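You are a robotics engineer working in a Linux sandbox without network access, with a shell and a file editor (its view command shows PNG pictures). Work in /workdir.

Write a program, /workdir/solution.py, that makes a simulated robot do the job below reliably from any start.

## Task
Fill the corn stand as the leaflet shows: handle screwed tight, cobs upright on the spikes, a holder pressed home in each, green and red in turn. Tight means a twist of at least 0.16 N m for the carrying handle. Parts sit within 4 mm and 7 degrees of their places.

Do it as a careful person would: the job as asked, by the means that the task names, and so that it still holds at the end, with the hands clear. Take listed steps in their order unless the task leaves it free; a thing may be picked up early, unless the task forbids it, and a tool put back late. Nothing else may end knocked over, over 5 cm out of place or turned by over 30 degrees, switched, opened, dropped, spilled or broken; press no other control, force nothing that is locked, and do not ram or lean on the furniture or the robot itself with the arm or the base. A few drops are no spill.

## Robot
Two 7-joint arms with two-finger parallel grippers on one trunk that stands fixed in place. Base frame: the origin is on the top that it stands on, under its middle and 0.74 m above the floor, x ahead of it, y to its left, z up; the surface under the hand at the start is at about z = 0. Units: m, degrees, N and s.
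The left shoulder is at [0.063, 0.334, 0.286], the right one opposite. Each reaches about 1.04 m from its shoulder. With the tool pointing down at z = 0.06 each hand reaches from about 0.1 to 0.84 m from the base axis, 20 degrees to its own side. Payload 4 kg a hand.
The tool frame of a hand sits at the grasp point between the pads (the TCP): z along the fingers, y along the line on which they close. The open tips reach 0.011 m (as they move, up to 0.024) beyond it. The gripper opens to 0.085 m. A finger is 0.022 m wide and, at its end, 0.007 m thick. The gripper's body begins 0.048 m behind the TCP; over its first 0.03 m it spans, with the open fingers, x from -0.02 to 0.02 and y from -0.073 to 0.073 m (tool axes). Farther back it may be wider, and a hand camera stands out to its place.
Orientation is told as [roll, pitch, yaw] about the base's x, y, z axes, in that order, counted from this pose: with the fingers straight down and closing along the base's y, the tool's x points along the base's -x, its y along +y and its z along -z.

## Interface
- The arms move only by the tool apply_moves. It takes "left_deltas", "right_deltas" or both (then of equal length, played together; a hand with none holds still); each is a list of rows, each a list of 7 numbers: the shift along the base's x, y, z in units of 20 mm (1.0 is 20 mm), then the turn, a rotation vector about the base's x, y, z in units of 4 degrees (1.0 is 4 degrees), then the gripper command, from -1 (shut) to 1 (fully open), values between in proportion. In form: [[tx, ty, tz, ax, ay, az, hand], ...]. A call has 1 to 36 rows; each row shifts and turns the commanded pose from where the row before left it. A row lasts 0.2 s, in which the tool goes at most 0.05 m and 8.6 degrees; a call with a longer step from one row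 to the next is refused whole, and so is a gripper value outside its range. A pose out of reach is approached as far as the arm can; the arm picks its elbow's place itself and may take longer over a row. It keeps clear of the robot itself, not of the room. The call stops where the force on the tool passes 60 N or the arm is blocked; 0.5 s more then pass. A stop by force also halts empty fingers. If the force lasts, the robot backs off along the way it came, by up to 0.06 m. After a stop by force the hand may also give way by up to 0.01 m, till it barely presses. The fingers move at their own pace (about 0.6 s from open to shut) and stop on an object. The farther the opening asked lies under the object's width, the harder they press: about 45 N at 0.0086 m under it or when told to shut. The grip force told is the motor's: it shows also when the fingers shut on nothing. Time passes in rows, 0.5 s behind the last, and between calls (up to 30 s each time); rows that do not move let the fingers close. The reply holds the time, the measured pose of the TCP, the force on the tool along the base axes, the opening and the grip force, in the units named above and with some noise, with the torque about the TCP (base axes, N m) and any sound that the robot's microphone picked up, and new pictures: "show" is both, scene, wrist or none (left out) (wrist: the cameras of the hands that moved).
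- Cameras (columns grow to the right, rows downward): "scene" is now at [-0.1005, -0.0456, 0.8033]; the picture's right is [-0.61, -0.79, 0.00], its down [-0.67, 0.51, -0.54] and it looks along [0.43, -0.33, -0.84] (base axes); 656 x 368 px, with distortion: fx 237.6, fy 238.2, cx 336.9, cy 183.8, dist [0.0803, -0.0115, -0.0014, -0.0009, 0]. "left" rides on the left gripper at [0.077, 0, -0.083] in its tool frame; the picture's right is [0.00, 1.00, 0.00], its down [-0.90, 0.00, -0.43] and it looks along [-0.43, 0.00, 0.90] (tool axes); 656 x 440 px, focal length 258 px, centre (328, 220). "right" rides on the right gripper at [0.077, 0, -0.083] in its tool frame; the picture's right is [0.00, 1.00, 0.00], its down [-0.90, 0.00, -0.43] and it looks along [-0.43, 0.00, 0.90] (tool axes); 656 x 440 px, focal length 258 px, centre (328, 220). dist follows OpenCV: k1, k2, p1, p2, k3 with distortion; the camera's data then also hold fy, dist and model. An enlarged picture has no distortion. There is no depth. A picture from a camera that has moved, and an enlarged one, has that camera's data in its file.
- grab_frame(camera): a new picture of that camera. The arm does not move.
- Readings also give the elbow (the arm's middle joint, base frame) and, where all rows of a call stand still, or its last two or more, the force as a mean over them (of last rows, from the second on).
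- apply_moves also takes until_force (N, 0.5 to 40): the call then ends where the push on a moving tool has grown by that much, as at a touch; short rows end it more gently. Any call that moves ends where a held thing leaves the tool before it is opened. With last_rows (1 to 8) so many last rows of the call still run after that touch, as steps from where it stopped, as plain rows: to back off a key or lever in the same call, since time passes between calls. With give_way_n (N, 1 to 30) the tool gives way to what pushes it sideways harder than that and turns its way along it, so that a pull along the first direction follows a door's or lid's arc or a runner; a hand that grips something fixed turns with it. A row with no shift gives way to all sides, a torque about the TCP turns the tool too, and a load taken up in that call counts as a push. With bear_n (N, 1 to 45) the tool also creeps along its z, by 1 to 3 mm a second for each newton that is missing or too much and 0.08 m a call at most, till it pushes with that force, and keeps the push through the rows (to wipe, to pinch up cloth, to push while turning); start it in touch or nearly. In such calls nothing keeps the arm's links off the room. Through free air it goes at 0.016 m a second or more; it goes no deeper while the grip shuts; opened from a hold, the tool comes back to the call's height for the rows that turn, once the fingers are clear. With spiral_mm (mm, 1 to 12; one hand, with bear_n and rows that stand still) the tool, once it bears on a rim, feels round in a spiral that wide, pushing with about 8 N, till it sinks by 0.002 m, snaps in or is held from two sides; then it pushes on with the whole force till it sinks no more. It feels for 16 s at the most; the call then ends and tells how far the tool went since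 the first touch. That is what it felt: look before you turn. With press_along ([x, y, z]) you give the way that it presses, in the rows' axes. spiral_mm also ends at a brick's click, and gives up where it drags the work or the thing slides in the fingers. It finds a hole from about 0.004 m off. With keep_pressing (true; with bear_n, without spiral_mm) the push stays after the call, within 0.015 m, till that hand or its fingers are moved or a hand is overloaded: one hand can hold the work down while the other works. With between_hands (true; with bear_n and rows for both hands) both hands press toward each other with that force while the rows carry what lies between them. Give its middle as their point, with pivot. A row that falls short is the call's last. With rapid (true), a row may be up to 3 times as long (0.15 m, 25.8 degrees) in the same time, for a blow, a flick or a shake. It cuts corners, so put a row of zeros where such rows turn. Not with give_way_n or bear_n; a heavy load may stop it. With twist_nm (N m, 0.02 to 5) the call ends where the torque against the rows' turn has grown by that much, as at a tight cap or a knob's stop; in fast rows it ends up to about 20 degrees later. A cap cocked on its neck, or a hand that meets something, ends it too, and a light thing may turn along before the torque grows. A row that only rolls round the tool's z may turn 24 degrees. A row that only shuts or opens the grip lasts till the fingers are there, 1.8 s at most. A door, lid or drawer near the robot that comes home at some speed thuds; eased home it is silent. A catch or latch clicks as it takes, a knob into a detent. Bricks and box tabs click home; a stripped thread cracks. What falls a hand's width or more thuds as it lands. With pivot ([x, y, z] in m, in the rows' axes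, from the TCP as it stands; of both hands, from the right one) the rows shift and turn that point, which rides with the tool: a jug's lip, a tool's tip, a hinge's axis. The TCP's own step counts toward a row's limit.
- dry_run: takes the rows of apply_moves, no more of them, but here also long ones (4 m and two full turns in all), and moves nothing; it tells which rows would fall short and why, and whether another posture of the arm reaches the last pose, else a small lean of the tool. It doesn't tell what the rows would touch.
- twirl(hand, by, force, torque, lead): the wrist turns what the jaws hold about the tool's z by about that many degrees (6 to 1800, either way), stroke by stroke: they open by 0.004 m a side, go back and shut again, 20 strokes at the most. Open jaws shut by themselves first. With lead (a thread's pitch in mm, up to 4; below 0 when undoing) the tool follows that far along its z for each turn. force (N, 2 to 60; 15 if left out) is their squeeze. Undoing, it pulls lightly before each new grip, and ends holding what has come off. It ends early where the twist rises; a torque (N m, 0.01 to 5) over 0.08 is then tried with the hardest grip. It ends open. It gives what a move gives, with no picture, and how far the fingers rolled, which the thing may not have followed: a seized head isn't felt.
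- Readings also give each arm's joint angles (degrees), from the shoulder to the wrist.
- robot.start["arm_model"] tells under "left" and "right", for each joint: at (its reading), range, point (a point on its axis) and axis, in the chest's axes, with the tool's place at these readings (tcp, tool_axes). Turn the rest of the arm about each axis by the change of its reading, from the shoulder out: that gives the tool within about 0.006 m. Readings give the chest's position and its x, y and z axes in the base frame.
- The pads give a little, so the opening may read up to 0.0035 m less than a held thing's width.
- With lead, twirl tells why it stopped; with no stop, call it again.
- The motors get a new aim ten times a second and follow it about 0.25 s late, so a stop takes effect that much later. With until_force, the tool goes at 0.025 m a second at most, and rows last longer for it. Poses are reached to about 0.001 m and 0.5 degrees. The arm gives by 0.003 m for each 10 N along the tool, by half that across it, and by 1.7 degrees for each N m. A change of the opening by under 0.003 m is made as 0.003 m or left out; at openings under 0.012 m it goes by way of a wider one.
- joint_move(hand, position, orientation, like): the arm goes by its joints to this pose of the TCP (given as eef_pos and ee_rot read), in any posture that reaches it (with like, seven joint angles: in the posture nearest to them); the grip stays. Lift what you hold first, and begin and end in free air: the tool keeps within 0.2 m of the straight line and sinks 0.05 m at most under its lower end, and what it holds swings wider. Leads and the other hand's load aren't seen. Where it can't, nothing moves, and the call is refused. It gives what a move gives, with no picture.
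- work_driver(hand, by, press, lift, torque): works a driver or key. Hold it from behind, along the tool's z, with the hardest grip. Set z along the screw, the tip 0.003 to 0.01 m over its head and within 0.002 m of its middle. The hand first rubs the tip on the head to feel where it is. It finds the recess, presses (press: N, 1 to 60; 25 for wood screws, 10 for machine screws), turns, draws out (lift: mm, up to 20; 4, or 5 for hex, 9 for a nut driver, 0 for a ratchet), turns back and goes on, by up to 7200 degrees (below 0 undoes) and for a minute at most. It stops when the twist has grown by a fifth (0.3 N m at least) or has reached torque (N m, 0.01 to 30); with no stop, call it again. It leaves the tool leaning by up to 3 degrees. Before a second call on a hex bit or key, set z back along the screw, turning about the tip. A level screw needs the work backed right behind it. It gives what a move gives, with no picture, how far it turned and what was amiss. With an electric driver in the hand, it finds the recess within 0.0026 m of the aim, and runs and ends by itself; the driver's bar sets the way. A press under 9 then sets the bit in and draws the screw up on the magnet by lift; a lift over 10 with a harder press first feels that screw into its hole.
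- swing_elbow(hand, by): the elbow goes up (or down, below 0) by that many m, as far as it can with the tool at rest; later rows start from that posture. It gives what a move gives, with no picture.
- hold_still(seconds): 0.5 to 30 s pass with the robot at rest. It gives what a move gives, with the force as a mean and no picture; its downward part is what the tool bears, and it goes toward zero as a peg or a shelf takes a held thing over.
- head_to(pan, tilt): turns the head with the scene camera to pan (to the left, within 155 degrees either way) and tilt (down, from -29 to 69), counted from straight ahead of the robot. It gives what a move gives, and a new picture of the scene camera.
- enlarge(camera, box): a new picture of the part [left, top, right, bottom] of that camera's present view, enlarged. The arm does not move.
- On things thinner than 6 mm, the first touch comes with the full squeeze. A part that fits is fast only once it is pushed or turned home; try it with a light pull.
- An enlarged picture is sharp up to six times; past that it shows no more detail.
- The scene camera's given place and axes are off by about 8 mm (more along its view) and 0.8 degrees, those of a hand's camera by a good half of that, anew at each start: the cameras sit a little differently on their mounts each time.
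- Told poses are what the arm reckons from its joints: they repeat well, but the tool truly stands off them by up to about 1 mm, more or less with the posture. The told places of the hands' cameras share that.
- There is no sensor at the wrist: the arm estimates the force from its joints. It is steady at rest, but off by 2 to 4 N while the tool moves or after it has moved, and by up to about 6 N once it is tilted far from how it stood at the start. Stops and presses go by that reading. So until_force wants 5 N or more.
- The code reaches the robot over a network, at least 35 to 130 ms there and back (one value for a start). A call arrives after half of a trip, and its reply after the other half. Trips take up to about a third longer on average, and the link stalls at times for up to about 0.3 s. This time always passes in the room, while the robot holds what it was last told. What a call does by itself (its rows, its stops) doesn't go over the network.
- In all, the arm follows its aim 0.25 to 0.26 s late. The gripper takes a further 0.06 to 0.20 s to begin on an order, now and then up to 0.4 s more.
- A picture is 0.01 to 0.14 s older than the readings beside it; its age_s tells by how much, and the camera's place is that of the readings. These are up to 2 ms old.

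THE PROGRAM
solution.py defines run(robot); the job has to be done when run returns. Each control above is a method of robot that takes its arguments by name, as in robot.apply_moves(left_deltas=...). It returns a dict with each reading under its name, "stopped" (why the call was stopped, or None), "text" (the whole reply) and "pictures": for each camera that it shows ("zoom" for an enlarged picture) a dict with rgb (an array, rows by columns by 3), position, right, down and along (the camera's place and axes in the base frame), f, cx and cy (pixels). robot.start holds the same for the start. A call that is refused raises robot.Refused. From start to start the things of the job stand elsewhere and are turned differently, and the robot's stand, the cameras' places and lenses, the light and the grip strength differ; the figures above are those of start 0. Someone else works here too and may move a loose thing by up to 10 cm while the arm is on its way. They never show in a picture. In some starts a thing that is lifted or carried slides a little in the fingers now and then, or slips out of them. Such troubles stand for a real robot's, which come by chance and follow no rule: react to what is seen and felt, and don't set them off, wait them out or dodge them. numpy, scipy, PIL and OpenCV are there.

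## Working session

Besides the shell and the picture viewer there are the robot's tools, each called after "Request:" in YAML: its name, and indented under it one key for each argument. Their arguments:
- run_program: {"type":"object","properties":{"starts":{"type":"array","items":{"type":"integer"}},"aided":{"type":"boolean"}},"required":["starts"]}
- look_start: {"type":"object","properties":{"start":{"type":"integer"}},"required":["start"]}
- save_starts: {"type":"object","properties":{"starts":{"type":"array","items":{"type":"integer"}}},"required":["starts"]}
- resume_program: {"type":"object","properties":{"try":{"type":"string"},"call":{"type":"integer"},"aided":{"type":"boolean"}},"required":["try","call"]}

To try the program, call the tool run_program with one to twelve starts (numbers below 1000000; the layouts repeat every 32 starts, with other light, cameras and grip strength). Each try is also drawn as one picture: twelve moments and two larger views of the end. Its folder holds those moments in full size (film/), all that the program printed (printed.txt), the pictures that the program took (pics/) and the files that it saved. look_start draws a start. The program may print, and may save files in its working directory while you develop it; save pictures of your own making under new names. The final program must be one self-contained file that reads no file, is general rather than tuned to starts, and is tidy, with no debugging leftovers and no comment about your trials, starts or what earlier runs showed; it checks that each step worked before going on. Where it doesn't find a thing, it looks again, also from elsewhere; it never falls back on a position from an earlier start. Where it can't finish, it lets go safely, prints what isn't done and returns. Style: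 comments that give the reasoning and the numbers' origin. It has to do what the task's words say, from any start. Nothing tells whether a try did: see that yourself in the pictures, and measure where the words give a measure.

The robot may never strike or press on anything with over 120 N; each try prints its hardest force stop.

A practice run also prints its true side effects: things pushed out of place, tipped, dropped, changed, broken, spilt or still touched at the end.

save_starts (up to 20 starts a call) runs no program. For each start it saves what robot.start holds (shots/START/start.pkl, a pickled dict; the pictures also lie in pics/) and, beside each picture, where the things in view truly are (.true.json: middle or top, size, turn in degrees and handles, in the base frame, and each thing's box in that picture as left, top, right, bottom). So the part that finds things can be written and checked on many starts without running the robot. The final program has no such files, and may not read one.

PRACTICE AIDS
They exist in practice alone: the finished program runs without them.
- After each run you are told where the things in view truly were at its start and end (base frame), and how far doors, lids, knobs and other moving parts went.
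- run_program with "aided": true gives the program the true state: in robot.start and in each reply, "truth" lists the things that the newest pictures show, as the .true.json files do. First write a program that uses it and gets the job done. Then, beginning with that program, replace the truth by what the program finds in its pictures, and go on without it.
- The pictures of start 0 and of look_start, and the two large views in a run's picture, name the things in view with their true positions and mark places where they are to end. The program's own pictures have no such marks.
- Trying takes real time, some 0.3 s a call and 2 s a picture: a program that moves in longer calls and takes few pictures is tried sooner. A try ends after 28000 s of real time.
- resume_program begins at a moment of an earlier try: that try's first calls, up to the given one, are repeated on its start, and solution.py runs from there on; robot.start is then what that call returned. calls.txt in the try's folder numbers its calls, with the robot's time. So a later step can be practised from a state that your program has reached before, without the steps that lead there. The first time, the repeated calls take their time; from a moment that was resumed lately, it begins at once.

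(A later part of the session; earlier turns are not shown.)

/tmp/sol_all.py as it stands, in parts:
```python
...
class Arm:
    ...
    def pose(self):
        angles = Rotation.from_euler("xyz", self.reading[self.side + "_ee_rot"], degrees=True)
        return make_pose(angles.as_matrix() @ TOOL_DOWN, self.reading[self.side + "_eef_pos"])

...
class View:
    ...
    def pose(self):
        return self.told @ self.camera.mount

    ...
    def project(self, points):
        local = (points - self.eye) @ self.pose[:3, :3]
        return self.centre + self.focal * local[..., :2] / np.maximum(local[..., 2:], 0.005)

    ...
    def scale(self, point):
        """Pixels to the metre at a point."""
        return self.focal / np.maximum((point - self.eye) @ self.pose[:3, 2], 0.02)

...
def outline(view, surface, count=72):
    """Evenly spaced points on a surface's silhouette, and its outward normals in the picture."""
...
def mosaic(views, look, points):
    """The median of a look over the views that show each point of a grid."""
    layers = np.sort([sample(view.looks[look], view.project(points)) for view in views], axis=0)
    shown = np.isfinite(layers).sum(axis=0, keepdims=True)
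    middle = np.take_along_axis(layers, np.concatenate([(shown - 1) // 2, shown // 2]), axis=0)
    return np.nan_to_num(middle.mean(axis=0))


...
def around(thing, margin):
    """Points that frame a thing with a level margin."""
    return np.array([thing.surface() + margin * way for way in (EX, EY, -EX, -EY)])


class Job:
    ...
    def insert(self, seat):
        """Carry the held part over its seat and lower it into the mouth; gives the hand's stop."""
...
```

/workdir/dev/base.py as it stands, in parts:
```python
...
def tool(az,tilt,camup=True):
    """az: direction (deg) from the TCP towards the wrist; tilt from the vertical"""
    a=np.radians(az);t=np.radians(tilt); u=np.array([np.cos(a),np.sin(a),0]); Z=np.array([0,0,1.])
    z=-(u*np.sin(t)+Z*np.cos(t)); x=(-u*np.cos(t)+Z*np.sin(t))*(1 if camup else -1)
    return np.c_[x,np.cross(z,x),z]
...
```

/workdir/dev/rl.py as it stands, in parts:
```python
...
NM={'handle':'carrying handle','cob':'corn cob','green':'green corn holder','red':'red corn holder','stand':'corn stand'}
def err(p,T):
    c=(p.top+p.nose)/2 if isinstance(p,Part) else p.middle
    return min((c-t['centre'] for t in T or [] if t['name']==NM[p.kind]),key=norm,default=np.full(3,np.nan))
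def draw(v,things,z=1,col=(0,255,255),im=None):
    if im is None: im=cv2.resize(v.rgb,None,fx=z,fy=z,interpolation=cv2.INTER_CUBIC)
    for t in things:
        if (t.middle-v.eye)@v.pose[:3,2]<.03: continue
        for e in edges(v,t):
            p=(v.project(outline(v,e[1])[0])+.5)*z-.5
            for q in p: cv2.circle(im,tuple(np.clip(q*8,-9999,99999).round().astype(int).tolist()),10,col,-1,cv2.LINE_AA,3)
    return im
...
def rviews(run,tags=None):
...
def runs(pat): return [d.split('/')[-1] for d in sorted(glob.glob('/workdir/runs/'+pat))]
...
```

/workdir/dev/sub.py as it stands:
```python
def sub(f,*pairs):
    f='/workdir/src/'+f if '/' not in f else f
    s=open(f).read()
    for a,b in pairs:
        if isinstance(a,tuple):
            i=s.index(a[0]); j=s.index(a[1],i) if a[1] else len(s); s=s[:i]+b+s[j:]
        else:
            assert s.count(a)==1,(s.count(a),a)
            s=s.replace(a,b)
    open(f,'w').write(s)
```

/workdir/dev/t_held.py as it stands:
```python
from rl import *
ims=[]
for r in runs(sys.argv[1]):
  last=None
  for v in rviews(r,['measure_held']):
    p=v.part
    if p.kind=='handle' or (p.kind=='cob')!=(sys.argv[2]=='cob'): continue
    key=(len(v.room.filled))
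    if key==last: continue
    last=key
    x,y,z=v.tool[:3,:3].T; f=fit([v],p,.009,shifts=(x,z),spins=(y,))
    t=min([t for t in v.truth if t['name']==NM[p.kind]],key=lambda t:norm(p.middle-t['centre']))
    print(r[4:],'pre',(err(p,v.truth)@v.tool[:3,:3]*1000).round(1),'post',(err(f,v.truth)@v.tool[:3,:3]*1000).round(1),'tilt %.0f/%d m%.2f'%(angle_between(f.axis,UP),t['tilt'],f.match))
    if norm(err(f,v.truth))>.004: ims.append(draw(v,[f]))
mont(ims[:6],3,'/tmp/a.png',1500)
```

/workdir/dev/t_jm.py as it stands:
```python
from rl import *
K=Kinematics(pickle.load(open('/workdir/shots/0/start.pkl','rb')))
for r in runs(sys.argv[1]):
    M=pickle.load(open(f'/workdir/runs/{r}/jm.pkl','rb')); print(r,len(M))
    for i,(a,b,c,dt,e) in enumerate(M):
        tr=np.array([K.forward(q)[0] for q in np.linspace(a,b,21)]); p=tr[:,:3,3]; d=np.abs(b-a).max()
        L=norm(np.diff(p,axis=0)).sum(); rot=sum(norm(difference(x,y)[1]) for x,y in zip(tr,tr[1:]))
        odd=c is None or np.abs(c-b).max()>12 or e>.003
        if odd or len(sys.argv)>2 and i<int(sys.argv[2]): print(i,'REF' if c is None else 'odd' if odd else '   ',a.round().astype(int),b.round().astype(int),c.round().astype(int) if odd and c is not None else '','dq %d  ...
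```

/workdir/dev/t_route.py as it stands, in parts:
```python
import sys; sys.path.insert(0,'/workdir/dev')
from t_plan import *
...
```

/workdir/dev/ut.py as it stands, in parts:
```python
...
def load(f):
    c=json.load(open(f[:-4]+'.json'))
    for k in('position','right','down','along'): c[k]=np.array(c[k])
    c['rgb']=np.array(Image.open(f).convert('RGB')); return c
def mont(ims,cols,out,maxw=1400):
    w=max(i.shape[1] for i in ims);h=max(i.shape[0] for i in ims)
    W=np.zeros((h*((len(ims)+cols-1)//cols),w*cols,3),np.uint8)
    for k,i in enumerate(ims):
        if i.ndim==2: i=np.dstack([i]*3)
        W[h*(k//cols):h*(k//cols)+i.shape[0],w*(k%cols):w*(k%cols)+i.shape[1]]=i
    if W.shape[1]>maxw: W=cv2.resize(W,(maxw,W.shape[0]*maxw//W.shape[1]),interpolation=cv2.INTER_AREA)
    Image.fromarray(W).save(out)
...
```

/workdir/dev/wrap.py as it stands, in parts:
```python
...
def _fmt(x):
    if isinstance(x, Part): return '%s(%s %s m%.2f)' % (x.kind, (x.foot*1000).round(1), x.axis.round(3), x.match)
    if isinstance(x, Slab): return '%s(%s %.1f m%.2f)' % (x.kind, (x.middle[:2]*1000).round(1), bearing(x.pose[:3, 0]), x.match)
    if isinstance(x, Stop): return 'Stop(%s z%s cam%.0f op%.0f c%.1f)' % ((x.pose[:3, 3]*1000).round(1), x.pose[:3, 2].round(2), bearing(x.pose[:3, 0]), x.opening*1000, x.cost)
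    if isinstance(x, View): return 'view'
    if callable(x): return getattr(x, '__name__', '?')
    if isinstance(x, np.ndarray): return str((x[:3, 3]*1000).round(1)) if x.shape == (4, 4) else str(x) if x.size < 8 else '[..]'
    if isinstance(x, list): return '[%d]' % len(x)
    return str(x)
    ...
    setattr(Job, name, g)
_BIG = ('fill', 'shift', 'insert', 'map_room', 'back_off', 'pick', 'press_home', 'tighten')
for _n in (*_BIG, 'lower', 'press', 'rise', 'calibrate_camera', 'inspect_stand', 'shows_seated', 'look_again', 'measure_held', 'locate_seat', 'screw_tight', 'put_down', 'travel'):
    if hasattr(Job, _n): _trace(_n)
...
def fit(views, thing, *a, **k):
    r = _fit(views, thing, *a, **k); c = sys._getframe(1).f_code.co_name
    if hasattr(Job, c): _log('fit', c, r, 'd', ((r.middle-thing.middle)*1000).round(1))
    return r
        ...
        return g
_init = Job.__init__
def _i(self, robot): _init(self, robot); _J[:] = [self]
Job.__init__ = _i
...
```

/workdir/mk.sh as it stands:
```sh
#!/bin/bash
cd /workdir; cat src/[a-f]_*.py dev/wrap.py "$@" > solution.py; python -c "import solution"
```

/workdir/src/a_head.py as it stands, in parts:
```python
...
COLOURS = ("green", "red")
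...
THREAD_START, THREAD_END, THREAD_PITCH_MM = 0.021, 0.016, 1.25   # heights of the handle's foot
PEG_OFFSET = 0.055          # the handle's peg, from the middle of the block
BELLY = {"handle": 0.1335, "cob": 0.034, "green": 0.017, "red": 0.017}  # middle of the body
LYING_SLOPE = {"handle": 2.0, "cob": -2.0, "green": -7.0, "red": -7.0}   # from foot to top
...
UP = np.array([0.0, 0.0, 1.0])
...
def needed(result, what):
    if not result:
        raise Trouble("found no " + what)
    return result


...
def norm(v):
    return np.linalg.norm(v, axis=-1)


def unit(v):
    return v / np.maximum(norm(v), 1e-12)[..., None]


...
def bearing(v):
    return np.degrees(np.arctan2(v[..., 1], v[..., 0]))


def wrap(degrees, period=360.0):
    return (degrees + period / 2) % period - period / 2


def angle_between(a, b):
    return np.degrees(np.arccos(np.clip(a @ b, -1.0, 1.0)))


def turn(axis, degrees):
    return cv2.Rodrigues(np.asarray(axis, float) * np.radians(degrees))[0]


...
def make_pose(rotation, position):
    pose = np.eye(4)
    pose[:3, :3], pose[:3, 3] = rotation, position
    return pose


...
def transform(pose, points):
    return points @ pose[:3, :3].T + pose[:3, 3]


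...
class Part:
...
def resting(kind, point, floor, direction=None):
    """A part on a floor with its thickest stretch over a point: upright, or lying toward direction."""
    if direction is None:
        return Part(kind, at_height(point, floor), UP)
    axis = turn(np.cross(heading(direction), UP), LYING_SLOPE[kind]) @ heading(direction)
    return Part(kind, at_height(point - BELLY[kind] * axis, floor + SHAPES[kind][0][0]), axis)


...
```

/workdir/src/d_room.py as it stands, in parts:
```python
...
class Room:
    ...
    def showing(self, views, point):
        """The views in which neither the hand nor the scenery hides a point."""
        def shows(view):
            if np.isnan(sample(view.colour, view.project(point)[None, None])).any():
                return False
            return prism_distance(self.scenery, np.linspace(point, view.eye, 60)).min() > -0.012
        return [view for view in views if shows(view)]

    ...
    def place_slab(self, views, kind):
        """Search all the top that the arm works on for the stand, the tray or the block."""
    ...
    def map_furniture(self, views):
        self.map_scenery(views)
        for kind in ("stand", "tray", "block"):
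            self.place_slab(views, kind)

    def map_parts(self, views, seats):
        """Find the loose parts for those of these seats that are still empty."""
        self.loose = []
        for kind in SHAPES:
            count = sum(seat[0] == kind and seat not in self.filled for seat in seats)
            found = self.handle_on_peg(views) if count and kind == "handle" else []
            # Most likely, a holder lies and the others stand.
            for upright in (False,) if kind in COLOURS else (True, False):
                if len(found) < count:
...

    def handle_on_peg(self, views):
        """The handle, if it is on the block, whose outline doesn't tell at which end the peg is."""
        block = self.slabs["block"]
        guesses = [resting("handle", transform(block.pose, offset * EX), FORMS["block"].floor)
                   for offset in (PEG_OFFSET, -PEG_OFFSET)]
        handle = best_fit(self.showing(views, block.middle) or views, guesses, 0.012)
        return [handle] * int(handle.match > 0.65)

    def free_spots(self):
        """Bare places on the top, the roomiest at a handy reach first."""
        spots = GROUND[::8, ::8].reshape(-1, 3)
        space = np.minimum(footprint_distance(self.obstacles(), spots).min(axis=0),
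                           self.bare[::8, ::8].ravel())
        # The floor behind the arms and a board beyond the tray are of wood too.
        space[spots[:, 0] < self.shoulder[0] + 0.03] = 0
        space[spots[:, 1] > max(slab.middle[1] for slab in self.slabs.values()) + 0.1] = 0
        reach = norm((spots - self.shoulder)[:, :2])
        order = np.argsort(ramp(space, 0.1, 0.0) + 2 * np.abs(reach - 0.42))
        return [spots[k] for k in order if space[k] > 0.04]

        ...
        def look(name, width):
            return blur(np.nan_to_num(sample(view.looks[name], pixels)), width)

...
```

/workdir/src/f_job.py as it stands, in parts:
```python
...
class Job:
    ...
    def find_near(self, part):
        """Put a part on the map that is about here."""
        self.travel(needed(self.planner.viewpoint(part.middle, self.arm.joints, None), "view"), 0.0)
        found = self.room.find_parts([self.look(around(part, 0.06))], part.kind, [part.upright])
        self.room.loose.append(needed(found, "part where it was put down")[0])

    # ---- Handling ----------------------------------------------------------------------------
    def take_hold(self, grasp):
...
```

View /tmp/a.png

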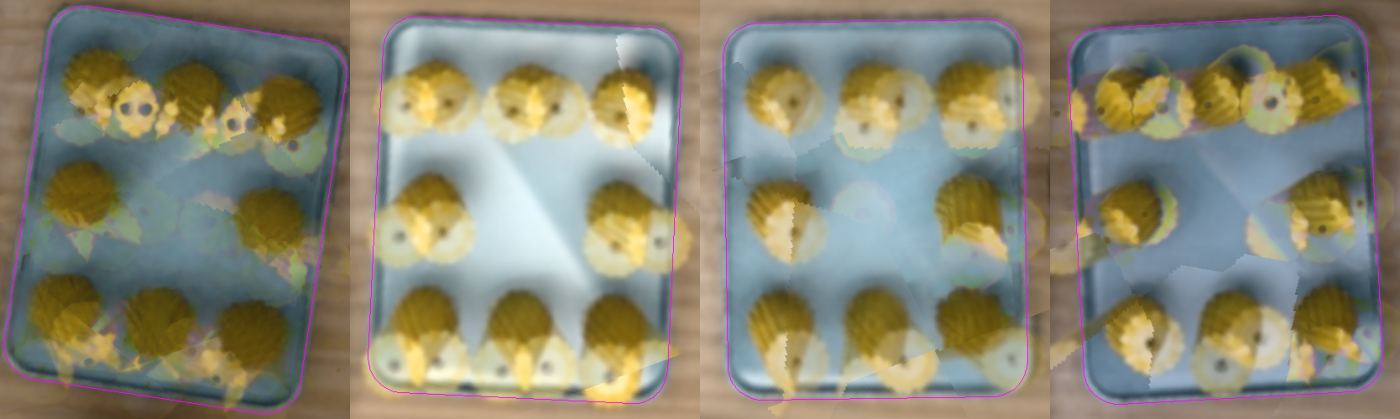

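```bash
cd /workdir/dev && cat > /tmp/t.py <<'E'
import sys; sys.path.insert(0,'/workdir/dev')
from sub import sub
sub('a_head.py',('''PEG_OFFSET = 0.055          # the handle's peg, from the middle of the block
''','''BLOCK_PEG = np.array([0.055, 0.0, 0.024])       # the handle waits on it; from the block's middle
BLOCK_HOLES = np.array([(x, 0.045 * y, 0.024) for x in (-0.01, -0.06) for y in np.arange(-1.5, 2)])
'''))
sub('d_room.py',
('''            self.place_slab(views, kind)

''','''            self.place_slab(views, kind)
        # Shadows blur the block's outline. Its holes tell its place, and which way round it is.
        block, steps = self.slabs["block"], np.arange(-0.008, 0.008, 0.0005)
        poses = [block.pose @ make_pose(turn(UP, side + yaw), (x, y, 0.0))
                 for side, yaw, x, y in itertools.product((0, 180), (-1, 0, 1), steps, steps)]
        darkness = mosaic(self.showing(views, block.middle) or views, "dark",
                          np.array([transform(pose, BLOCK_HOLES) for pose in poses]))
        block.pose = poses[np.argmax(darkness.sum(axis=1))]

'''),
(('    def handle_on_peg','    def free_spots'),'''    def handle_on_peg(self, views):
        """A list of the handle if it stands on the block, else an empty one."""
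        guess = Part("handle", transform(self.slabs["block"].pose, BLOCK_PEG), UP)
        handle = fit(self.showing(views, guess.foot) or views, guess, 0.004)
        return [handle] * int(handle.match > 0.65)

'''))
E
python /tmp/t.py; cat > /tmp/t.py <<'E'
import sys; sys.path.insert(0,'/workdir/dev')
from rl import *
for r in runs('01[458]*'):
    V=list(rviews(r,['survey']))[:6]; R=next(rviews(r,['look_again'])).room; R.map_furniture(V); b=R.slabs['block']; h=R.handle_on_peg(V)[0]
    print(r,(b.middle*1000).round(1),'%.1f m%.2f'%(bearing(b.pose[:3,0]),b.match),(h.foot*1000).round(1),'%.2f'%h.match)
E
python /tmp/t.py; cd ..; python - <<'E'
import sys; sys.path.insert(0,'/workdir/dev')
from sub import sub
sub('/workdir/dev/wrap.py',("'press_home', 'tighten')","'fetch')"),("'put_down', 'travel')","'put_down', 'travel', 'stand_in_place', 'find_near')"),
("_init = Job.__init__\n","""_lg = Job.let_go
def side(self, opening):
    seat = abs(self.arm.pose[2, 3]-.093) < .015 and self.arm.opening < .02
    _lg(self, opening)
    if seat: self.look(around(resting('cob', self.arm.pose[:3, 3]+.015*self.arm.pose[:3, 2], .045), .015))
Job.let_go = side
_init = Job.__init__
"""),
("    if isinstance(x, list)","    if isinstance(x, float): return '%.4f' % x\n    if isinstance(x, list)"))
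E
./mk.sh
```

```text
014_start34 [ 315.4 -611.1    0. ] 0.1 m0.18 [ 369.7 -610.4   24. ] 0.81
014_start39 [ 315.  -808.5    0. ] 0.5 m0.24 [ 370. -810.   24.] 0.81
015_start32 [ 315.3 -608.3    0. ] 0.3 m0.21 [ 371.3 -609.    24. ] 0.75
015_start34 [ 314.8 -609.2    0. ] 0.3 m0.24 [ 369.8 -610.3   24. ] 0.81
015_start37 [ 265.3 -858.6    0. ] 0.2 m0.23 [ 320.  -859.8   24. ] 0.82
015_start39 [ 315.5 -810.1    0. ] 0.1 m0.24 [ 370.5 -810.    24. ] 0.81
015_start40 [ 265.  -609.5    0. ] 0.4 m0.27 [ 320.6 -609.8   24. ] 0.81
015_start62 [ 314.1 -609.7    0. ] -0.5 m0.25 [ 369.7 -610.2   24. ] 0.81
018_start39 [ 315.1 -810.3    0. ] -0.1 m0.24 [ 370.1 -810.3   24. ] 0.81
```

Request:
run_program:
  starts: [34,38,39,40,62,37]
  aided: true

```text
start 34: the program ran to its end; ended at 1223 s after 576 calls; force stops 0; side effects: none; picture: runs/019_start34/film.png
truly, at the start (base frame, m): corn stand middle [0.31, -0.37, 0.02], turned -90.0 degrees; corn cob middle [0.203, -0.042, 0.038], turned -89.0 degrees; corn cob middle [0.204, -0.11, 0.038], turned -49.0 degrees; corn cob middle [0.206, -0.178, 0.038], turned -9.0 degrees; corn cob middle [0.285, -0.041, 0.038], turned 31.0 degrees; corn cob middle [0.288, -0.177, 0.038], turned 71.0 degrees; corn cob middle [0.367, -0.039, 0.038], turned 111.0 degrees; corn cob middle [0.368, -0.107, 0.038], turned 151.0 degrees; corn cob middle [0.37, -0.175, 0.038], turned -169.0 degrees; carrying handle middle [0.37, -0.61, 0.101], turned 90.0 degrees; green corn holder middle [0.143, -0.463, 0.01], turned -147.0 degrees; green corn holder middle [0.513, -0.568, 0.01], turned -100.0 degrees; green corn holder middle [0.151, -0.686, 0.01], turned -122.0 degrees; green corn holder middle [0.128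, -0.556, 0.01], turned -166.0 degrees; red corn holder middle [0.061, -0.519, 0.01], turned -101.0 degrees; red corn holder middle [0.152, -0.392, 0.01], turned 142.0 degrees
truly, at the end (base frame, m): corn stand middle [0.31, -0.37, 0.02], turned -90.0 degrees; corn cob middle [0.255, -0.315, 0.042], turned -154.0 degrees; corn cob middle [0.389, -0.37, 0.042], turned -134.0 degrees; corn cob middle [0.366, -0.426, 0.042], turned -143.0 degrees; corn cob middle [0.31, -0.449, 0.042], turned -24.0 degrees; corn cob middle [0.366, -0.315, 0.042], turned 72.0 degrees; corn cob middle [0.255, -0.425, 0.042], turned 116.0 degrees; corn cob middle [0.311, -0.292, 0.042], turned 177.0 degrees; corn cob middle [0.233, -0.37, 0.042], turned 166.0 degrees; carrying handle middle [0.31, -0.37, 0.093], turned 103.0 degrees; green corn holder middle [0.233, -0.37, 0.085], turned 88.0 degrees; green corn holder middle [0.389, -0.37, 0.085], turned 71.0 degrees; green corn holder middle [0.311, -0.292, 0.085], turned 86.0 degrees; green corn holder middle [0.31, -0.449, 0.085], turned -121.0 degrees; red corn holder middle [0.255, -0.315, 0.085], turned 109.0 degrees; red corn holder middle [0.255, -0.425, 0.085], turned -111.0 degrees
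Trouble: the arm fell short
Trouble: the arm fell short
Trouble: the arm fell short
Traceback (most recent call last):
  File "solution.py", line 1708, in g
    try: r = f(self, *a, **k)
             ~^^^^^^^^^^^^^^^
  File "solution.py", line 1519, in pick
    grasp = needed(plan(part), "grasp")
                   ~~~~^^^^^^
  File "solution.py", line 1560, in plan
    if part.upright or kind != "handle":
       ^^^^^^^^^^^^
AttributeError: 'NoneType' object has no attribute 'upright'
t 1223 cpu 97 pics 97

start 38: the program ran to its end; ended at 868 s after 375 calls; force stops 0; side effects: none; picture: runs/019_start38/film.png
truly, at the start (base frame, m): corn stand middle [0.31, -0.57, 0.02], turned -90.0 degrees; corn cob middle [0.219, -0.254, 0.038], turned -90.0 degrees; corn cob middle [0.219, -0.322, 0.038], turned -50.0 degrees; corn cob middle [0.218, -0.39, 0.038], turned -10.0 degrees; corn cob middle [0.301, -0.255, 0.038], turned 30.0 degrees; corn cob middle [0.3, -0.391, 0.038], turned 70.0 degrees; corn cob middle [0.383, -0.255, 0.038], turned 110.0 degrees; corn cob middle [0.383, -0.323, 0.038], turned 150.0 degrees; corn cob middle [0.382, -0.391, 0.038], turned -170.0 degrees; carrying handle middle [0.37, -0.81, 0.101], turned 90.0 degrees; green corn holder middle [0.462, -0.627, 0.01], turned -71.0 degrees; green corn holder middle [0.472, -0.834, 0.01], turned -36.0 degrees; green corn holder middle [0.335, -0.702, 0.01], turned -67.0 degrees; green corn holder middle [0.244, -0.981, 0.01], turned -32.0 degrees; red corn holder middle [0.459, -0.526, 0.01], turned 38.0 degrees; red corn holder middle [0.097, -0.598, 0.01], turned 70.0 degrees
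truly, at the end (base frame, m): corn stand middle [0.31, -0.57, 0.02], turned -90.0 degrees; corn cob middle [0.219, -0.254, 0.038], turned -90.0 degrees; corn cob middle [0.311, -0.648, 0.042], turned -70.0 degrees; corn cob middle [0.365, -0.626, 0.042], turned -75.0 degrees; corn cob middle [0.389, -0.57, 0.042], turned -34.0 degrees; corn cob middle [0.256, -0.626, 0.042], turned 70.0 degrees; corn cob middle [0.256, -0.514, 0.042], turned 65.0 degrees; corn cob middle [0.233, -0.57, 0.042], turned 160.0 degrees; corn cob middle [0.366, -0.515, 0.042], turned 154.0 degrees; carrying handle middle [0.31, -0.57, 0.093], turned 153.0 degrees; green corn holder middle [0.462, -0.627, 0.01], turned -71.0 degrees; green corn holder middle [0.083, -0.914, 0.01], turned -63.0 degrees; green corn holder middle [0.335, -0.702, 0.01], turned -67.0 degrees; green corn holder middle [0.331, -0.522, 0.018], turned 12.0 degrees; red corn holder middle [0.459, -0.526, 0.01], turned 38.0 degrees; red corn holder middle [0.097, -0.598, 0.01], turned 70.0 degrees
Trouble: the cob part slipped out of the fingers
Trouble: the cob part slipped out of the fingers
Trouble: the green part slipped out of the fingers
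Trouble: the green part doesn't show in its seat
Traceback (most recent call last):
  File "solution.py", line 1708, in g
    try: r = f(self, *a, **k)
             ~^^^^^^^^^^^^^^^
  File "solution.py", line 1519, in pick
    grasp = needed(plan(part), "grasp")
                   ~~~~^^^^^^
  File "solution.py", line 1560, in plan
    if part.upright or kind != "handle":
       ^^^^^^^^^^^^
AttributeError: 'NoneType' object has no attribute 'upright'
t 868 cpu 145 pics 79

start 39: the program ran to its end; ended at 656 s after 267 calls; force stops 0; side effects: none; picture: runs/019_start39/film.png
truly, at the start (base frame, m): corn stand middle [0.31, -0.57, 0.02], turned -90.0 degrees; corn cob middle [0.274, -0.243, 0.038], turned -92.0 degrees; corn cob middle [0.271, -0.311, 0.038], turned -52.0 degrees; corn cob middle [0.268, -0.379, 0.038], turned -12.0 degrees; corn cob middle [0.356, -0.247, 0.038], turned 28.0 degrees; corn cob middle [0.35, -0.383, 0.038], turned 68.0 degrees; corn cob middle [0.438, -0.25, 0.038], turned 108.0 degrees; corn cob middle [0.435, -0.318, 0.038], turned 148.0 degrees; corn cob middle [0.432, -0.386, 0.038], turned -172.0 degrees; carrying handle middle [0.37, -0.81, 0.101], turned 90.0 degrees; green corn holder middle [0.139, -0.727, 0.01], turned -176.0 degrees; green corn holder middle [0.476, -0.609, 0.01], turned -121.0 degrees; green corn holder middle [0.167, -0.809, 0.01], turned 38.0 degrees; green corn holder middle [0.308, -0.954, 0.01], turned -55.0 degrees; red corn holder middle [0.465, -0.519, 0.01], turned -145.0 degrees; red corn holder middle [0.472, -0.691, 0.01], turned 73.0 degrees
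truly, at the end (base frame, m): corn stand middle [0.311, -0.57, 0.02], turned -90.0 degrees; corn cob middle [0.389, -0.571, 0.042], turned -167.0 degrees; corn cob middle [0.366, -0.626, 0.042], turned -142.0 degrees; corn cob middle [0.366, -0.516, 0.042], turned 12.0 degrees; corn cob middle [0.311, -0.492, 0.042], turned 22.0 degrees; corn cob middle [0.311, -0.648, 0.042], turned 78.0 degrees; corn cob middle [0.256, -0.515, 0.042], turned 47.0 degrees; corn cob middle [0.256, -0.625, 0.042], turned 177.0 degrees; corn cob middle [0.233, -0.571, 0.042], turned 148.0 degrees; carrying handle middle [0.311, -0.57, 0.093], turned 63.0 degrees; green corn holder middle [0.139, -0.727, 0.01], turned -176.0 degrees; green corn holder middle [0.476, -0.609, 0.01], turned -121.0 degrees; green corn holder middle [0.167, -0.809, 0.01], turned 38.0 degrees; green corn holder middle [0.308, -0.954, 0.01], turned -55.0 degrees; red corn holder middle [0.465, -0.519, 0.01], turned -145.0 degrees; red corn holder middle [0.652, -0.319, 0.01], turned 93.0 degrees
Trouble: the cob part slipped out of the fingers
Traceback (most recent call last):
  File "solution.py", line 1708, in g
    try: r = f(self, *a, **k)
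             ~^^^^^^^^^^^^^^^
  File "solution.py", line 1519, in pick
    grasp = needed(plan(part), "grasp")
                   ~~~~^^^^^^
  File "solution.py", line 1560, in plan
    if part.upright or kind != "handle":
       ^^^^^^^^^^^^
AttributeError: 'NoneType' object has no attribute 'upright'
t 656 cpu 85 pics 51

start 40: the program ran to its end; ended at 1148 s after 494 calls; force stops 0; side effects: none; picture: runs/019_start40/film.png
truly, at the start (base frame, m): corn stand middle [0.26, -0.37, 0.02], turned -90.0 degrees; corn cob middle [0.16, -0.063, 0.038], turned -89.0 degrees; corn cob middle [0.161, -0.131, 0.038], turned -49.0 degrees; corn cob middle [0.161, -0.199, 0.038], turned -9.0 degrees; corn cob middle [0.242, -0.063, 0.038], turned 31.0 degrees; corn cob middle [0.243, -0.199, 0.038], turned 71.0 degrees; corn cob middle [0.324, -0.062, 0.038], turned 111.0 degrees; corn cob middle [0.325, -0.13, 0.038], turned 151.0 degrees; corn cob middle [0.325, -0.198, 0.038], turned -169.0 degrees; carrying handle middle [0.32, -0.61, 0.101], turned 90.0 degrees; green corn holder middle [0.06, -0.705, 0.01], turned -168.0 degrees; green corn holder middle [0.414, -0.414, 0.01], turned 154.0 degrees; green corn holder middle [0.088, -0.541, 0.01], turned -134.0 degrees; red corn holder middle [0.354, -0.741, 0.01], turned -35.0 degrees; red corn holder middle [0.04, -0.601, 0.01], turned 163.0 degrees; red corn holder middle [0.406, -0.563, 0.01], turned -65.0 degrees
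truly, at the end (base frame, m): corn stand middle [0.26, -0.37, 0.02], turned -90.0 degrees; corn cob middle [0.205, -0.426, 0.042], turned 156.0 degrees; corn cob middle [0.337, -0.371, 0.042], turned -124.0 degrees; corn cob middle [0.316, -0.425, 0.042], turned -24.0 degrees; corn cob middle [0.261, -0.449, 0.042], turned 45.0 degrees; corn cob middle [0.206, -0.314, 0.042], turned -178.0 degrees; corn cob middle [0.261, -0.292, 0.042], turned 96.0 degrees; corn cob middle [0.316, -0.315, 0.042], turned 105.0 degrees; corn cob middle [0.182, -0.369, 0.042], turned 165.0 degrees; carrying handle middle [0.26, -0.37, 0.093], turned 159.0 degrees; green corn holder middle [0.182, -0.369, 0.085], turned 71.0 degrees; green corn holder middle [0.337, -0.371, 0.085], turned 139.0 degrees; green corn holder middle [0.414, -0.414, 0.01], turned 154.0 degrees; green corn holder middle [0.088, -0.541, 0.01], turned -134.0 degrees; red corn holder middle [0.206, -0.314, 0.085], turned 78.0 degrees; red corn holder middle [0.202, -0.428, 0.089], turned -127.0 degrees
Trouble: the arm fell short
Trouble: the red part slipped out of the fingers
Trouble: the red part slipped out of the fingers
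Trouble: the red part doesn't show in its seat
Traceback (most recent call last):
  File "solution.py", line 1708, in g
    try: r = f(self, *a, **k)
             ~^^^^^^^^^^^^^^^
  File "solution.py", line 1519, in pick
    grasp = needed(plan(part), "grasp")
                   ~~~~^^^^^^
  File "solution.py", line 1560, in plan
    if part.upright or kind != "handle":
       ^^^^^^^^^^^^
AttributeError: 'NoneType' object has no attribute 'upright'
t 1148 cpu 119 pics 97

start 62: the program ran to its end; ended at 1591 s after 746 calls; force stops 0; side effects: none; picture: runs/019_start62/film.png
truly, at the start (base frame, m): corn stand middle [0.31, -0.37, 0.02], turned -90.0 degrees; corn cob middle [0.278, -0.055, 0.038], turned -87.0 degrees; corn cob middle [0.282, -0.123, 0.038], turned -47.0 degrees; corn cob middle [0.286, -0.191, 0.038], turned -7.0 degrees; corn cob middle [0.36, -0.05, 0.038], turned 33.0 degrees; corn cob middle [0.367, -0.186, 0.038], turned 73.0 degrees; corn cob middle [0.442, -0.046, 0.038], turned 113.0 degrees; corn cob middle [0.445, -0.114, 0.038], turned 153.0 degrees; corn cob middle [0.449, -0.182, 0.038], turned -167.0 degrees; carrying handle middle [0.37, -0.61, 0.101], turned 90.0 degrees; green corn holder middle [0.042, -0.489, 0.01], turned 172.0 degrees; green corn holder middle [0.152, -0.478, 0.01], turned 127.0 degrees; green corn holder middle [0.458, -0.587, 0.01], turned 66.0 degrees; green corn holder middle [0.463, -0.733, 0.01], turned -116.0 degrees; red corn holder middle [0.134, -0.402, 0.01], turned -106.0 degrees; red corn holder middle [0.256, -0.633, 0.033], turned 54.0 degrees
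truly, at the end (base frame, m): corn stand middle [0.31, -0.37, 0.02], turned -90.0 degrees; corn cob middle [0.233, -0.37, 0.042], turned 39.0 degrees; corn cob middle [0.311, -0.293, 0.042], turned -97.0 degrees; corn cob middle [0.366, -0.426, 0.042], turned -82.0 degrees; corn cob middle [0.31, -0.449, 0.042], turned -15.0 degrees; corn cob middle [0.366, -0.316, 0.042], turned 60.0 degrees; corn cob middle [0.255, -0.426, 0.042], turned 83.0 degrees; corn cob middle [0.255, -0.315, 0.042], turned 103.0 degrees; corn cob middle [0.388, -0.37, 0.042], turned 156.0 degrees; carrying handle middle [0.31, -0.37, 0.093], turned 97.0 degrees; green corn holder middle [0.233, -0.37, 0.085], turned 93.0 degrees; green corn holder middle [0.111, -0.775, 0.01], turned 38.0 degrees; green corn holder middle [0.31, -0.449, 0.085], turned -131.0 degrees; green corn holder middle [0.388, -0.37, 0.085], turned -143.0 degrees; red corn holder middle [0.255, -0.426, 0.085], turned -123.0 degrees; red corn holder middle [0.508, -0.717, 0.01], turned 174.0 degrees
Trouble: the cob part doesn't go into its seat
Trouble: the red part slipped out of the fingers
Trouble: the cob part slipped out of the fingers
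Trouble: the green part slipped out of the fingers
Trouble: the arm fell short
Trouble: the green part slipped out of the fingers
Traceback (most recent call last):
  File "solution.py", line 1708, in g
    try: r = f(self, *a, **k)
             ~^^^^^^^^^^^^^^^
  File "solution.py", line 1519, in pick
    grasp = needed(plan(part), "grasp")
                   ~~~~^^^^^^
  File "solution.py", line 1560, in plan
    if part.upright or kind != "handle":
       ^^^^^^^^^^^^
AttributeError: 'NoneType' object has no attribute 'upright'
t 1591 cpu 165 pics 133

start 37: the program ran to its end; ended at 613 s after 243 calls; force stops 0; side effects: none; picture: runs/019_start37/film.png
truly, at the start (base frame, m): corn stand middle [0.09, -0.634, 0.02], turned -90.0 degrees; corn cob middle [0.198, -0.296, 0.038], turned -98.0 degrees; corn cob middle [0.188, -0.364, 0.038], turned -58.0 degrees; corn cob middle [0.279, -0.309, 0.038], turned 22.0 degrees; corn cob middle [0.259, -0.443, 0.038], turned 62.0 degrees; corn cob middle [0.361, -0.321, 0.038], turned 102.0 degrees; corn cob middle [0.351, -0.388, 0.038], turned 142.0 degrees; corn cob middle [0.341, -0.455, 0.038], turned -178.0 degrees; carrying handle middle [0.32, -0.86, 0.101], turned 90.0 degrees; green corn holder middle [0.247, -0.536, 0.01], turned -116.0 degrees; green corn holder middle [0.316, -0.655, 0.01], turned 100.0 degrees; green corn holder middle [0.378, -0.724, 0.01], turned 104.0 degrees; green corn holder middle [0.342, -1.022, 0.01], turned 77.0 degrees; red corn holder middle [0.288, -0.719, 0.01], turned 82.0 degrees; red corn holder middle [0.269, -0.993, 0.01], turned -75.0 degrees; red corn holder middle [0.414, -0.614, 0.01], turned -7.0 degrees
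truly, at the end (base frame, m): corn stand middle [0.09, -0.633, 0.02], turned -90.0 degrees; corn cob middle [0.012, -0.633, 0.042], turned 37.0 degrees; corn cob middle [0.524, -0.34, 0.034], turned -3.0 degrees; corn cob middle [0.09, -0.712, 0.042], turned -78.0 degrees; corn cob middle [0.169, -0.634, 0.042], turned 6.0 degrees; corn cob middle [0.146, -0.689, 0.042], turned 42.0 degrees; corn cob middle [0.091, -0.555, 0.042], turned 36.0 degrees; corn cob middle [0.035, -0.579, 0.042], turned 87.0 degrees; corn cob middle [0.146, -0.578, 0.042], turned -79.0 degrees; carrying handle middle [0.09, -0.633, 0.093], turned 122.0 degrees; green corn holder middle [0.247, -0.536, 0.01], turned -116.0 degrees; green corn holder middle [0.378, -0.724, 0.01], turned 104.0 degrees; green corn holder middle [0.342, -1.022, 0.01], turned 77.0 degrees; red corn holder middle [0.269, -0.993, 0.01], turned -75.0 degrees; red corn holder middle [0.414, -0.614, 0.01], turned -7.0 degrees; red corn holder middle [0.051, -0.806, 0.01], turned -111.0 degrees
Traceback (most recent call last):
  File "solution.py", line 1708, in g
    try: r = f(self, *a, **k)
             ~^^^^^^^^^^^^^^^
  File "solution.py", line 1519, in pick
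    grasp = needed(plan(part), "grasp")
                   ~~~~^^^^^^
  File "solution.py", line 1560, in plan
    if part.upright or kind != "handle":
       ^^^^^^^^^^^^
AttributeError: 'NoneType' object has no attribute 'upright'
t 613 cpu 53 pics 39
```

```bash
cd /workdir; python - <<'E'
import sys; sys.path.insert(0,'/workdir/dev')
from sub import sub
sub('f_job.py',('''        self.room.loose.append(needed(found, "part where it was put down")[0])
''','''        self.room.loose.append(needed(found, "part where it was put down")[0])
        return found[0]
'''))
E
cd dev; python t_jm.py '019*' | cut -c1-190; python t_held.py '019*' holder
```

```text
019_start34 145
61 REF [-46   7   2 122 -47  26  -1] [-14 -15   0 118 -81  -9   2]  dq 35 L 0.34 rot 44 dt 0.0 e 0.0 z 0.26 0.56 min 0.26
70 REF [-106   27    4  130  -61   43  -35] [ -32   35    2  116 -108  -26   -9]  dq 73 L 0.34 rot 61 dt 0.0 e 0.0 z 0.12 0.10 min 0.09
71 REF [  5  47  58 117 -57  16 -69] [  42   43    0  101 -155  -94   16]  dq 110 L 0.67 rot 93 dt 0.0 e 0.0 z 0.10 0.19 min 0.10
75 REF [ 73 -15   0 118 -80   8 -38] [  69   10    0  122 -109  -35  -12]  dq 42 L 0.38 rot 59 dt 0.0 e 0.0 z 0.55 0.28 min 0.28
103 REF [-48  10   0 112  67   3  55] [-48 -15   0 118  99 -32  25]  dq 35 L 0.31 rot 39 dt 0.0 e 0.0 z 0.37 0.54 min 0.37
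110 REF [-46  34   2 107 -49  41 -67] [ -6 -15   0 118 -94 -25 -23]  dq 65 L 0.50 rot 70 dt 0.0 e 0.0 z 0.12 0.55 min 0.12
121 REF [-46  34   2 107 -50  41 -67] [ -6 -15   0 118 -94 -25 -23]  dq 65 L 0.50 rot 70 dt 0.0 e 0.0 z 0.12 0.55 min 0.12
122 REF [-31   2 -11 114 -66  -3 -51] [-47  34   0 107 -49  40 -68]  dq 42 L 0.35 rot 56 dt 0.0 e 0.0 z 0.44 0.12 min 0.12
019_start37 64
32 REF [-50 -15  -3 118 -90   4  94] [ -48    0    0  123 -123  -24   68]  dq 32 L 0.27 rot 70 dt 0.0 e 0.0 z 0.55 0.33 min 0.33
52 REF [   8    2    1  126 -126  -27   48] [-36 -15   0 118 -90   7  85]  dq 43 L 0.35 rot 60 dt 0.0 e 0.0 z 0.28 0.55 min 0.28
53 REF [-12 -16  18 119 -82  -2  79] [-77   3   0 104 -54  52 117]  dq 65 L 0.24 rot 54 dt 0.0 e 0.0 z 0.55 0.42 min 0.42
019_start38 103
29 odd [ 19   2   2 101   5  70 -33] [-26   0   0 116  10  60 -68] [ -4  -1  23 117  11  60 -68] dq 44 L 0.29 rot 74 dt 2.6 e 0.4 z 0.33 0.26 min 0.26
30 odd [ -4  -1  23 117  11  60 -68] [ -43    0    0  122    0   58 -137] [ -14    0   30  123    0   58 -136] dq 68 L 0.06 rot 90 dt 4.2 e 0.3 z 0.26 0.23 min 0.23
38 odd [   4   14    4  122   -1   43 -150] [-54  -1   0 107   0  74 -86] [-40  -1  14 108   0  74 -86] dq 63 L 0.34 rot 9 dt 4.2 e 0.5 z 0.15 0.31 min 0.15
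56 odd [-54   4   0  85   0  81   0] [-79  -2   0  99   0  59   0] [-66  -3  13  99   1  59   0] dq 24 L 0.18 rot 29 dt 2.1 e 0.7 z 0.41 0.39 min 0.39
82 odd [ 19   2   2 101   5  70 -34] [-27   0   0 116  10  60 -68] [ -4  -1  23 117  10  60 -68] dq 45 L 0.30 rot 74 dt 2.7 e 0.6 z 0.33 0.26 min 0.26
86 REF [-30 -15   1 118 -65  10  -1] [ -2  14   0 123 -97 -34   5]  dq 44 L 0.29 rot 37 dt 0.0 e 0.0 z 0.53 0.27 min 0.27
019_start39 67
24 odd [-55   4  -1  85   0  81   0] [-29  -2   0  99   0  59   0] [-42  -2 -12  98  -1  59   1] dq 25 L 0.18 rot 29 dt 2.2 e 0.8 z 0.40 0.39 min 0.39
29 odd [ 19   2   3 101   5  70 -34] [-27   0   0 116  10  60 -68] [ -3  -1  23 117  11  60 -69] dq 45 L 0.29 rot 74 dt 2.5 e 0.9 z 0.33 0.26 min 0.26
019_start40 146
64 REF [-119   25    3  135  -72   38  -34] [ -32   17    1  129 -115  -34   -7]  dq 87 L 0.31 rot 71 dt 0.0 e 0.0 z 0.12 0.17 min 0.11
73 REF [-66  10   2 113 -53  32 -10] [-20 -15   0 118 -87  -4  -4]  dq 45 L 0.39 rot 37 dt 0.0 e 0.0 z 0.30 0.55 min 0.30
74 REF [-45 -16 -18 118 -93   5  -1] [  26    9    0  124 -121  -41    2]  dq 71 L 0.39 rot 45 dt 0.0 e 0.0 z 0.55 0.25 min 0.25
87 REF [-66  10   2 113 -53  32 -10] [-20 -15   0 118 -87  -4  -4]  dq 46 L 0.39 rot 37 dt 0.0 e 0.0 z 0.30 0.55 min 0.30
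019_start62 199
23 REF [-32  -2  -7 123  84 -16 -55] [ 17 -12   0 126  11  64 -82]  dq 80 L 0.37 rot 91 dt 0.0 e 0.0 z 0.40 0.26 min 0.26
24 REF [  6 -12  -8 126   9  63 -78] [-29  -2  -4 123  81 -16 -52]  dq 79 L 0.37 rot 91 dt 0.0 e 0.0 z 0.27 0.40 min 0.27
29 REF [-33  -2  -8 123  83 -17 -54] [ 17 -12   0 126  11  64 -82]  dq 80 L 0.36 rot 91 dt 0.0 e 0.0 z 0.40 0.26 min 0.26
30 REF [  8 -12  -7 126   9  64 -79] [-28  -2  -3 123  82 -16 -53]  dq 79 L 0.37 rot 91 dt 0.0 e 0.0 z 0.27 0.40 min 0.27
55 REF [-33  -1  -8 123  82 -16 -53] [ 17 -12   0 126  11  64 -82]  dq 80 L 0.36 rot 91 dt 0.0 e 0.0 z 0.40 0.26 min 0.26
56 REF [  5 -12  -9 126   8  64 -78] [-30  -2  -5 123  81 -16 -52]  dq 79 L 0.37 rot 91 dt 0.0 e 0.0 z 0.27 0.40 min 0.27
80 odd [-29  25  -1 116   1  39 104] [-61  41   0  84   0  55 108] [-41  31   0 104   0  45 105] dq 32 L 0.31 rot 30 dt 3.7 e 196.9 z 0.11 0.11 min 0.11
135 REF [-25  26  -1 118  32  23 116] [-57  37   0 124  81 -28  57]  dq 59 L 0.13 rot 52 dt 0.0 e 0.0 z 0.12 0.08 min 0.08
136 REF [-84  45 -40 123  39  -4 106] [-89  47   0 130 130 -79  -2]  dq 108 L 0.32 rot 95 dt 0.0 e 0.0 z 0.07 0.19 min 0.07
140 REF [-125   -3   -1  105   36   32   67] [-112  -15    0  118   73  -17   43]  dq 48 L 0.33 rot 59 dt 0.0 e 0.0 z 0.46 0.58 min 0.46
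166 REF [ -2 -15   0 118 -66   8   3] [ 22  17   0 118 -96 -38   7]  dq 46 L 0.28 rot 39 dt 0.0 e 0.0 z 0.53 0.28 min 0.28
173 REF [-62  14   1 104 -52  38 -11] [-22 -15   0 118 -85  -2  -4]  dq 40 L 0.35 rot 35 dt 0.0 e 0.0 z 0.32 0.55 min 0.32
174 REF [-42 -15 -14 118 -92   6   2] [  18   10    0  120 -118  -42    4]  dq 59 L 0.34 rot 41 dt 0.0 e 0.0 z 0.55 0.27 min 0.27
181 REF [-56 -15  -1 118  30  69  44] [-72   9   0 124  87  -3  16]  dq 71 L 0.33 rot 55 dt 0.0 e 0.0 z 0.35 0.28 min 0.28
182 REF [-86  10 -16 123  73   0  30] [-80  21   0 127 115 -40   2]  dq 41 L 0.21 rot 41 dt 0.0 e 0.0 z 0.28 0.17 min 0.17
start34 pre [-0.2 -0.  -0.1] post [-2.3 -0.   1.8] tilt 1/2 m0.74
start34 pre [ 1.   1.2 -0. ] post [-0.1  1.2  0.7] tilt 0/3 m0.70
start34 pre [ 1.4 -0.4  0.3] post [ 1.4 -0.4 -0. ] tilt 3/0 m0.72
start34 pre [0.5 0.1 0.2] post [-1.4  0.1  1.7] tilt 0/0 m0.73
start34 pre [ 0.1 -0.4 -0.1] post [ 3.6 -0.4 -3.7] tilt 4/0 m0.75
start34 pre [ 75.5 108.3 -53.1] post [ 76.2 108.3 -54.9] tilt 3/1 m0.69
start34 pre [-0.  -0.1  0.3] post [ 0.3 -0.1 -0. ] tilt 2/1 m0.77
start38 pre [-1.2 -0.2  1.9] post [-0.2 -0.2  1.5] tilt 3/1 m0.81
start40 pre [ 0.2 -0.2  1. ] post [-2.  -0.2  2.9] tilt 2/1 m0.74
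start40 pre [-3.   0.  -5.7] post [0.1 0.  1.5] tilt 13/12 m0.79
start40 pre [-0.4  0.6 -0.2] post [-2.2  0.6  4.3] tilt 3/0 m0.77
start40 pre [ 0.   0.5 -1.4] post [-7.   0.5  8.8] tilt 6/7 m0.63
start62 pre [1.1 0.3 1. ] post [ 1.3  0.3 -0.6] tilt 0/2 m0.80
start62 pre [ 0.4 -0.5  0.3] post [ 1.2 -0.5 -0.8] tilt 1/1 m0.75
start62 pre [ 0.1  0.4 -0.5] post [1.4 0.4 0.9] tilt 17/0 m0.67
start62 pre [1.7 1.3 0.2] post [0.7 1.3 1.3] tilt 1/2 m0.80
start62 pre [  28.3  110.3 -138.9] post [  33.7  110.3 -140.8] tilt 8/0 m0.75
start62 pre [ 1.4 -1.1  0.8] post [ 0.8 -1.1  0.1] tilt 1/1 m0.65
```

```bash
cd /workdir/dev && cat > t_held.py <<'E'
from rl import *
ims=[]
for r in runs(sys.argv[1]):
  for v in rviews(r,['measure_held']):
    p=v.part
    if p.kind not in COLOURS: continue
    x,y,z=v.tool[:3,:3].T; u=unit(np.cross(y,p.middle-v.eye)); f=fit([v],p,.006,shifts=(u,),spins=(y,))
    t=min([t for t in v.truth if t['name']==NM[p.kind]],key=lambda t:norm(p.middle-t['centre']),default={'tilt':-1})
    B=np.array([np.cross(y,UP),y,UP]).T
    print(r[4:],'pre',(err(p,v.truth)@B*1000).round(1),'post',(err(f,v.truth)@B*1000).round(1),'tilt %.0f/%d m%.2f'%(angle_between(f.axis,UP),t['tilt'],f.match),'nose',((f.nose-p.nose)@B*1000).round(1))
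    c=v.project(p.middle); s=.03*v.scale(p.middle); im=draw(v,[f]); ims.append(cv2.resize(cv2.getRectSubPix(im,(int(1.6*s),int(2*s)),tuple(c)),(240,300)))
mont(ims[:24],6,'/tmp/a.png',1440)
E
python t_held.py '019*'; python - <<'E'
import pickle,glob
for f in sorted(glob.glob('/workdir/runs/019*/jm.pkl')):
    M=pickle.load(open(f,'rb')); print([(int(a[5]),int(b[5]),'%.0f'%dt) for a,b,c,dt,e in M if a[5]*b[5]<0 and c is not None])
E
```

```text
start34 pre [ 0.2 -0.  -0.1] post [ 0.4 -0.  -0.3] tilt 1/2 m0.74 nose [-0.1 -0.  -0.2]
start34 pre [-0.4  1.2  0.9] post [-0.1  1.2  0.7] tilt 1/3 m0.69 nose [ 0.   0.  -0.2]
start34 pre [-0.9 -0.4  1.1] post [-0.8 -0.4  0.8] tilt 3/0 m0.72 nose [-1.1 -0.  -0.2]
start34 pre [-0.4  0.1  0.3] post [-0.   0.1  0.1] tilt 1/0 m0.73 nose [-0.  -0.  -0.3]
start34 pre [ 0.  -0.4  0.2] post [-0.3 -0.4  0.3] tilt 1/0 m0.74 nose [-0.8  0.   0.1]
start34 pre [ 19.7 108.3  89.9] post [ 20.2 108.3  89.4] tilt 1/1 m0.67 nose [-0.1  0.  -0.4]
start34 pre [-0.2 -0.1 -0.2] post [-0.4 -0.1 -0.2] tilt 2/1 m0.77 nose [-0.9  0.  -0. ]
start38 pre [-1.5 -0.2 -1.7] post [-1.8 -0.2 -1.1] tilt 4/1 m0.80 nose [1.4 0.  0.7]
start40 pre [-1.  -0.2 -0.3] post [-0.7 -0.2 -0.5] tilt 1/1 m0.75 nose [ 0.   0.  -0.2]
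start40 pre [6.5 0.  0.1] post [0.1 0.  2.4] tilt 14/12 m0.79 nose [-12.5   0.    3.1]
start40 pre [0.4 0.6 0.1] post [-0.2  0.6 -0.5] tilt 1/0 m0.77 nose [ 0.   0.  -0.6]
start40 pre [1.4 0.5 0.2] post [-0.5  0.5  1.2] tilt 7/7 m0.65 nose [-4.7  0.   1.2]
start62 pre [-1.4  0.3  0.5] post [-0.6  0.3  0.2] tilt 1/2 m0.80 nose [ 1.3  0.  -0.3]
start62 pre [-0.4 -0.5  0.3] post [-0.3 -0.5  0.2] tilt 0/1 m0.76 nose [ 0.3  0.  -0.1]
start62 pre [-0.1  0.4  0.4] post [-1.   0.4 -1.6] tilt 16/0 m0.67 nose [ 6.2  0.  -1. ]
start62 pre [-2.3 -0.7  0.4] post [-0.8 -0.7  2. ] tilt 17/19 m0.81 nose [-5.9 -0.   2.7]
start62 pre [-0.5  1.3  1.6] post [-0.6  1.3  1.7] tilt 0/2 m0.80 nose [-0.1 -0.   0.1]
start62 pre [109.4 110.3  90. ] post [106.5 110.3  91.1] tilt 5/0 m0.74 nose [-5.1  0.   1.2]
start62 pre [-1.3 -1.1  0.8] post [-0.6 -1.1  0.5] tilt 0/1 m0.65 nose [ 0.7 -0.  -0.3]
[(2, -32, '2'), (0, 64, '4'), (-12, 62, '4'), (-7, 60, '4'), (31, -4, '3'), (-7, 61, '4'), (26, -7, '4'), (-6, 62, '4'), (26, -7, '3'), (-7, 61, '4'), (-20, 20, '3'), (-2, 39, '3'), (9, -41, '4'), (-12, 60, '4')]
[(36, -1, '3'), (-6, 62, '4'), (-51, 5, '5'), (59, 0, '5'), (5, -60, '5'), (-37, 2, '3')]
[(-9, 55, '4')]
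[]
[(32, -3, '3'), (-6, 68, '5'), (3, -59, '4'), (-4, 67, '4'), (-10, 67, '5'), (32, -7, '3'), (-3, 33, '3'), (35, -9, '4'), (-7, 67, '5')]
[(61, -7, '5'), (-8, 60, '4'), (60, -8, '4'), (0, 64, '4'), (28, -12, '3'), (-14, 62, '5'), (-14, 60, '5'), (-10, 60, '4'), (-6, 62, '4'), (-7, 61, '4')]
```

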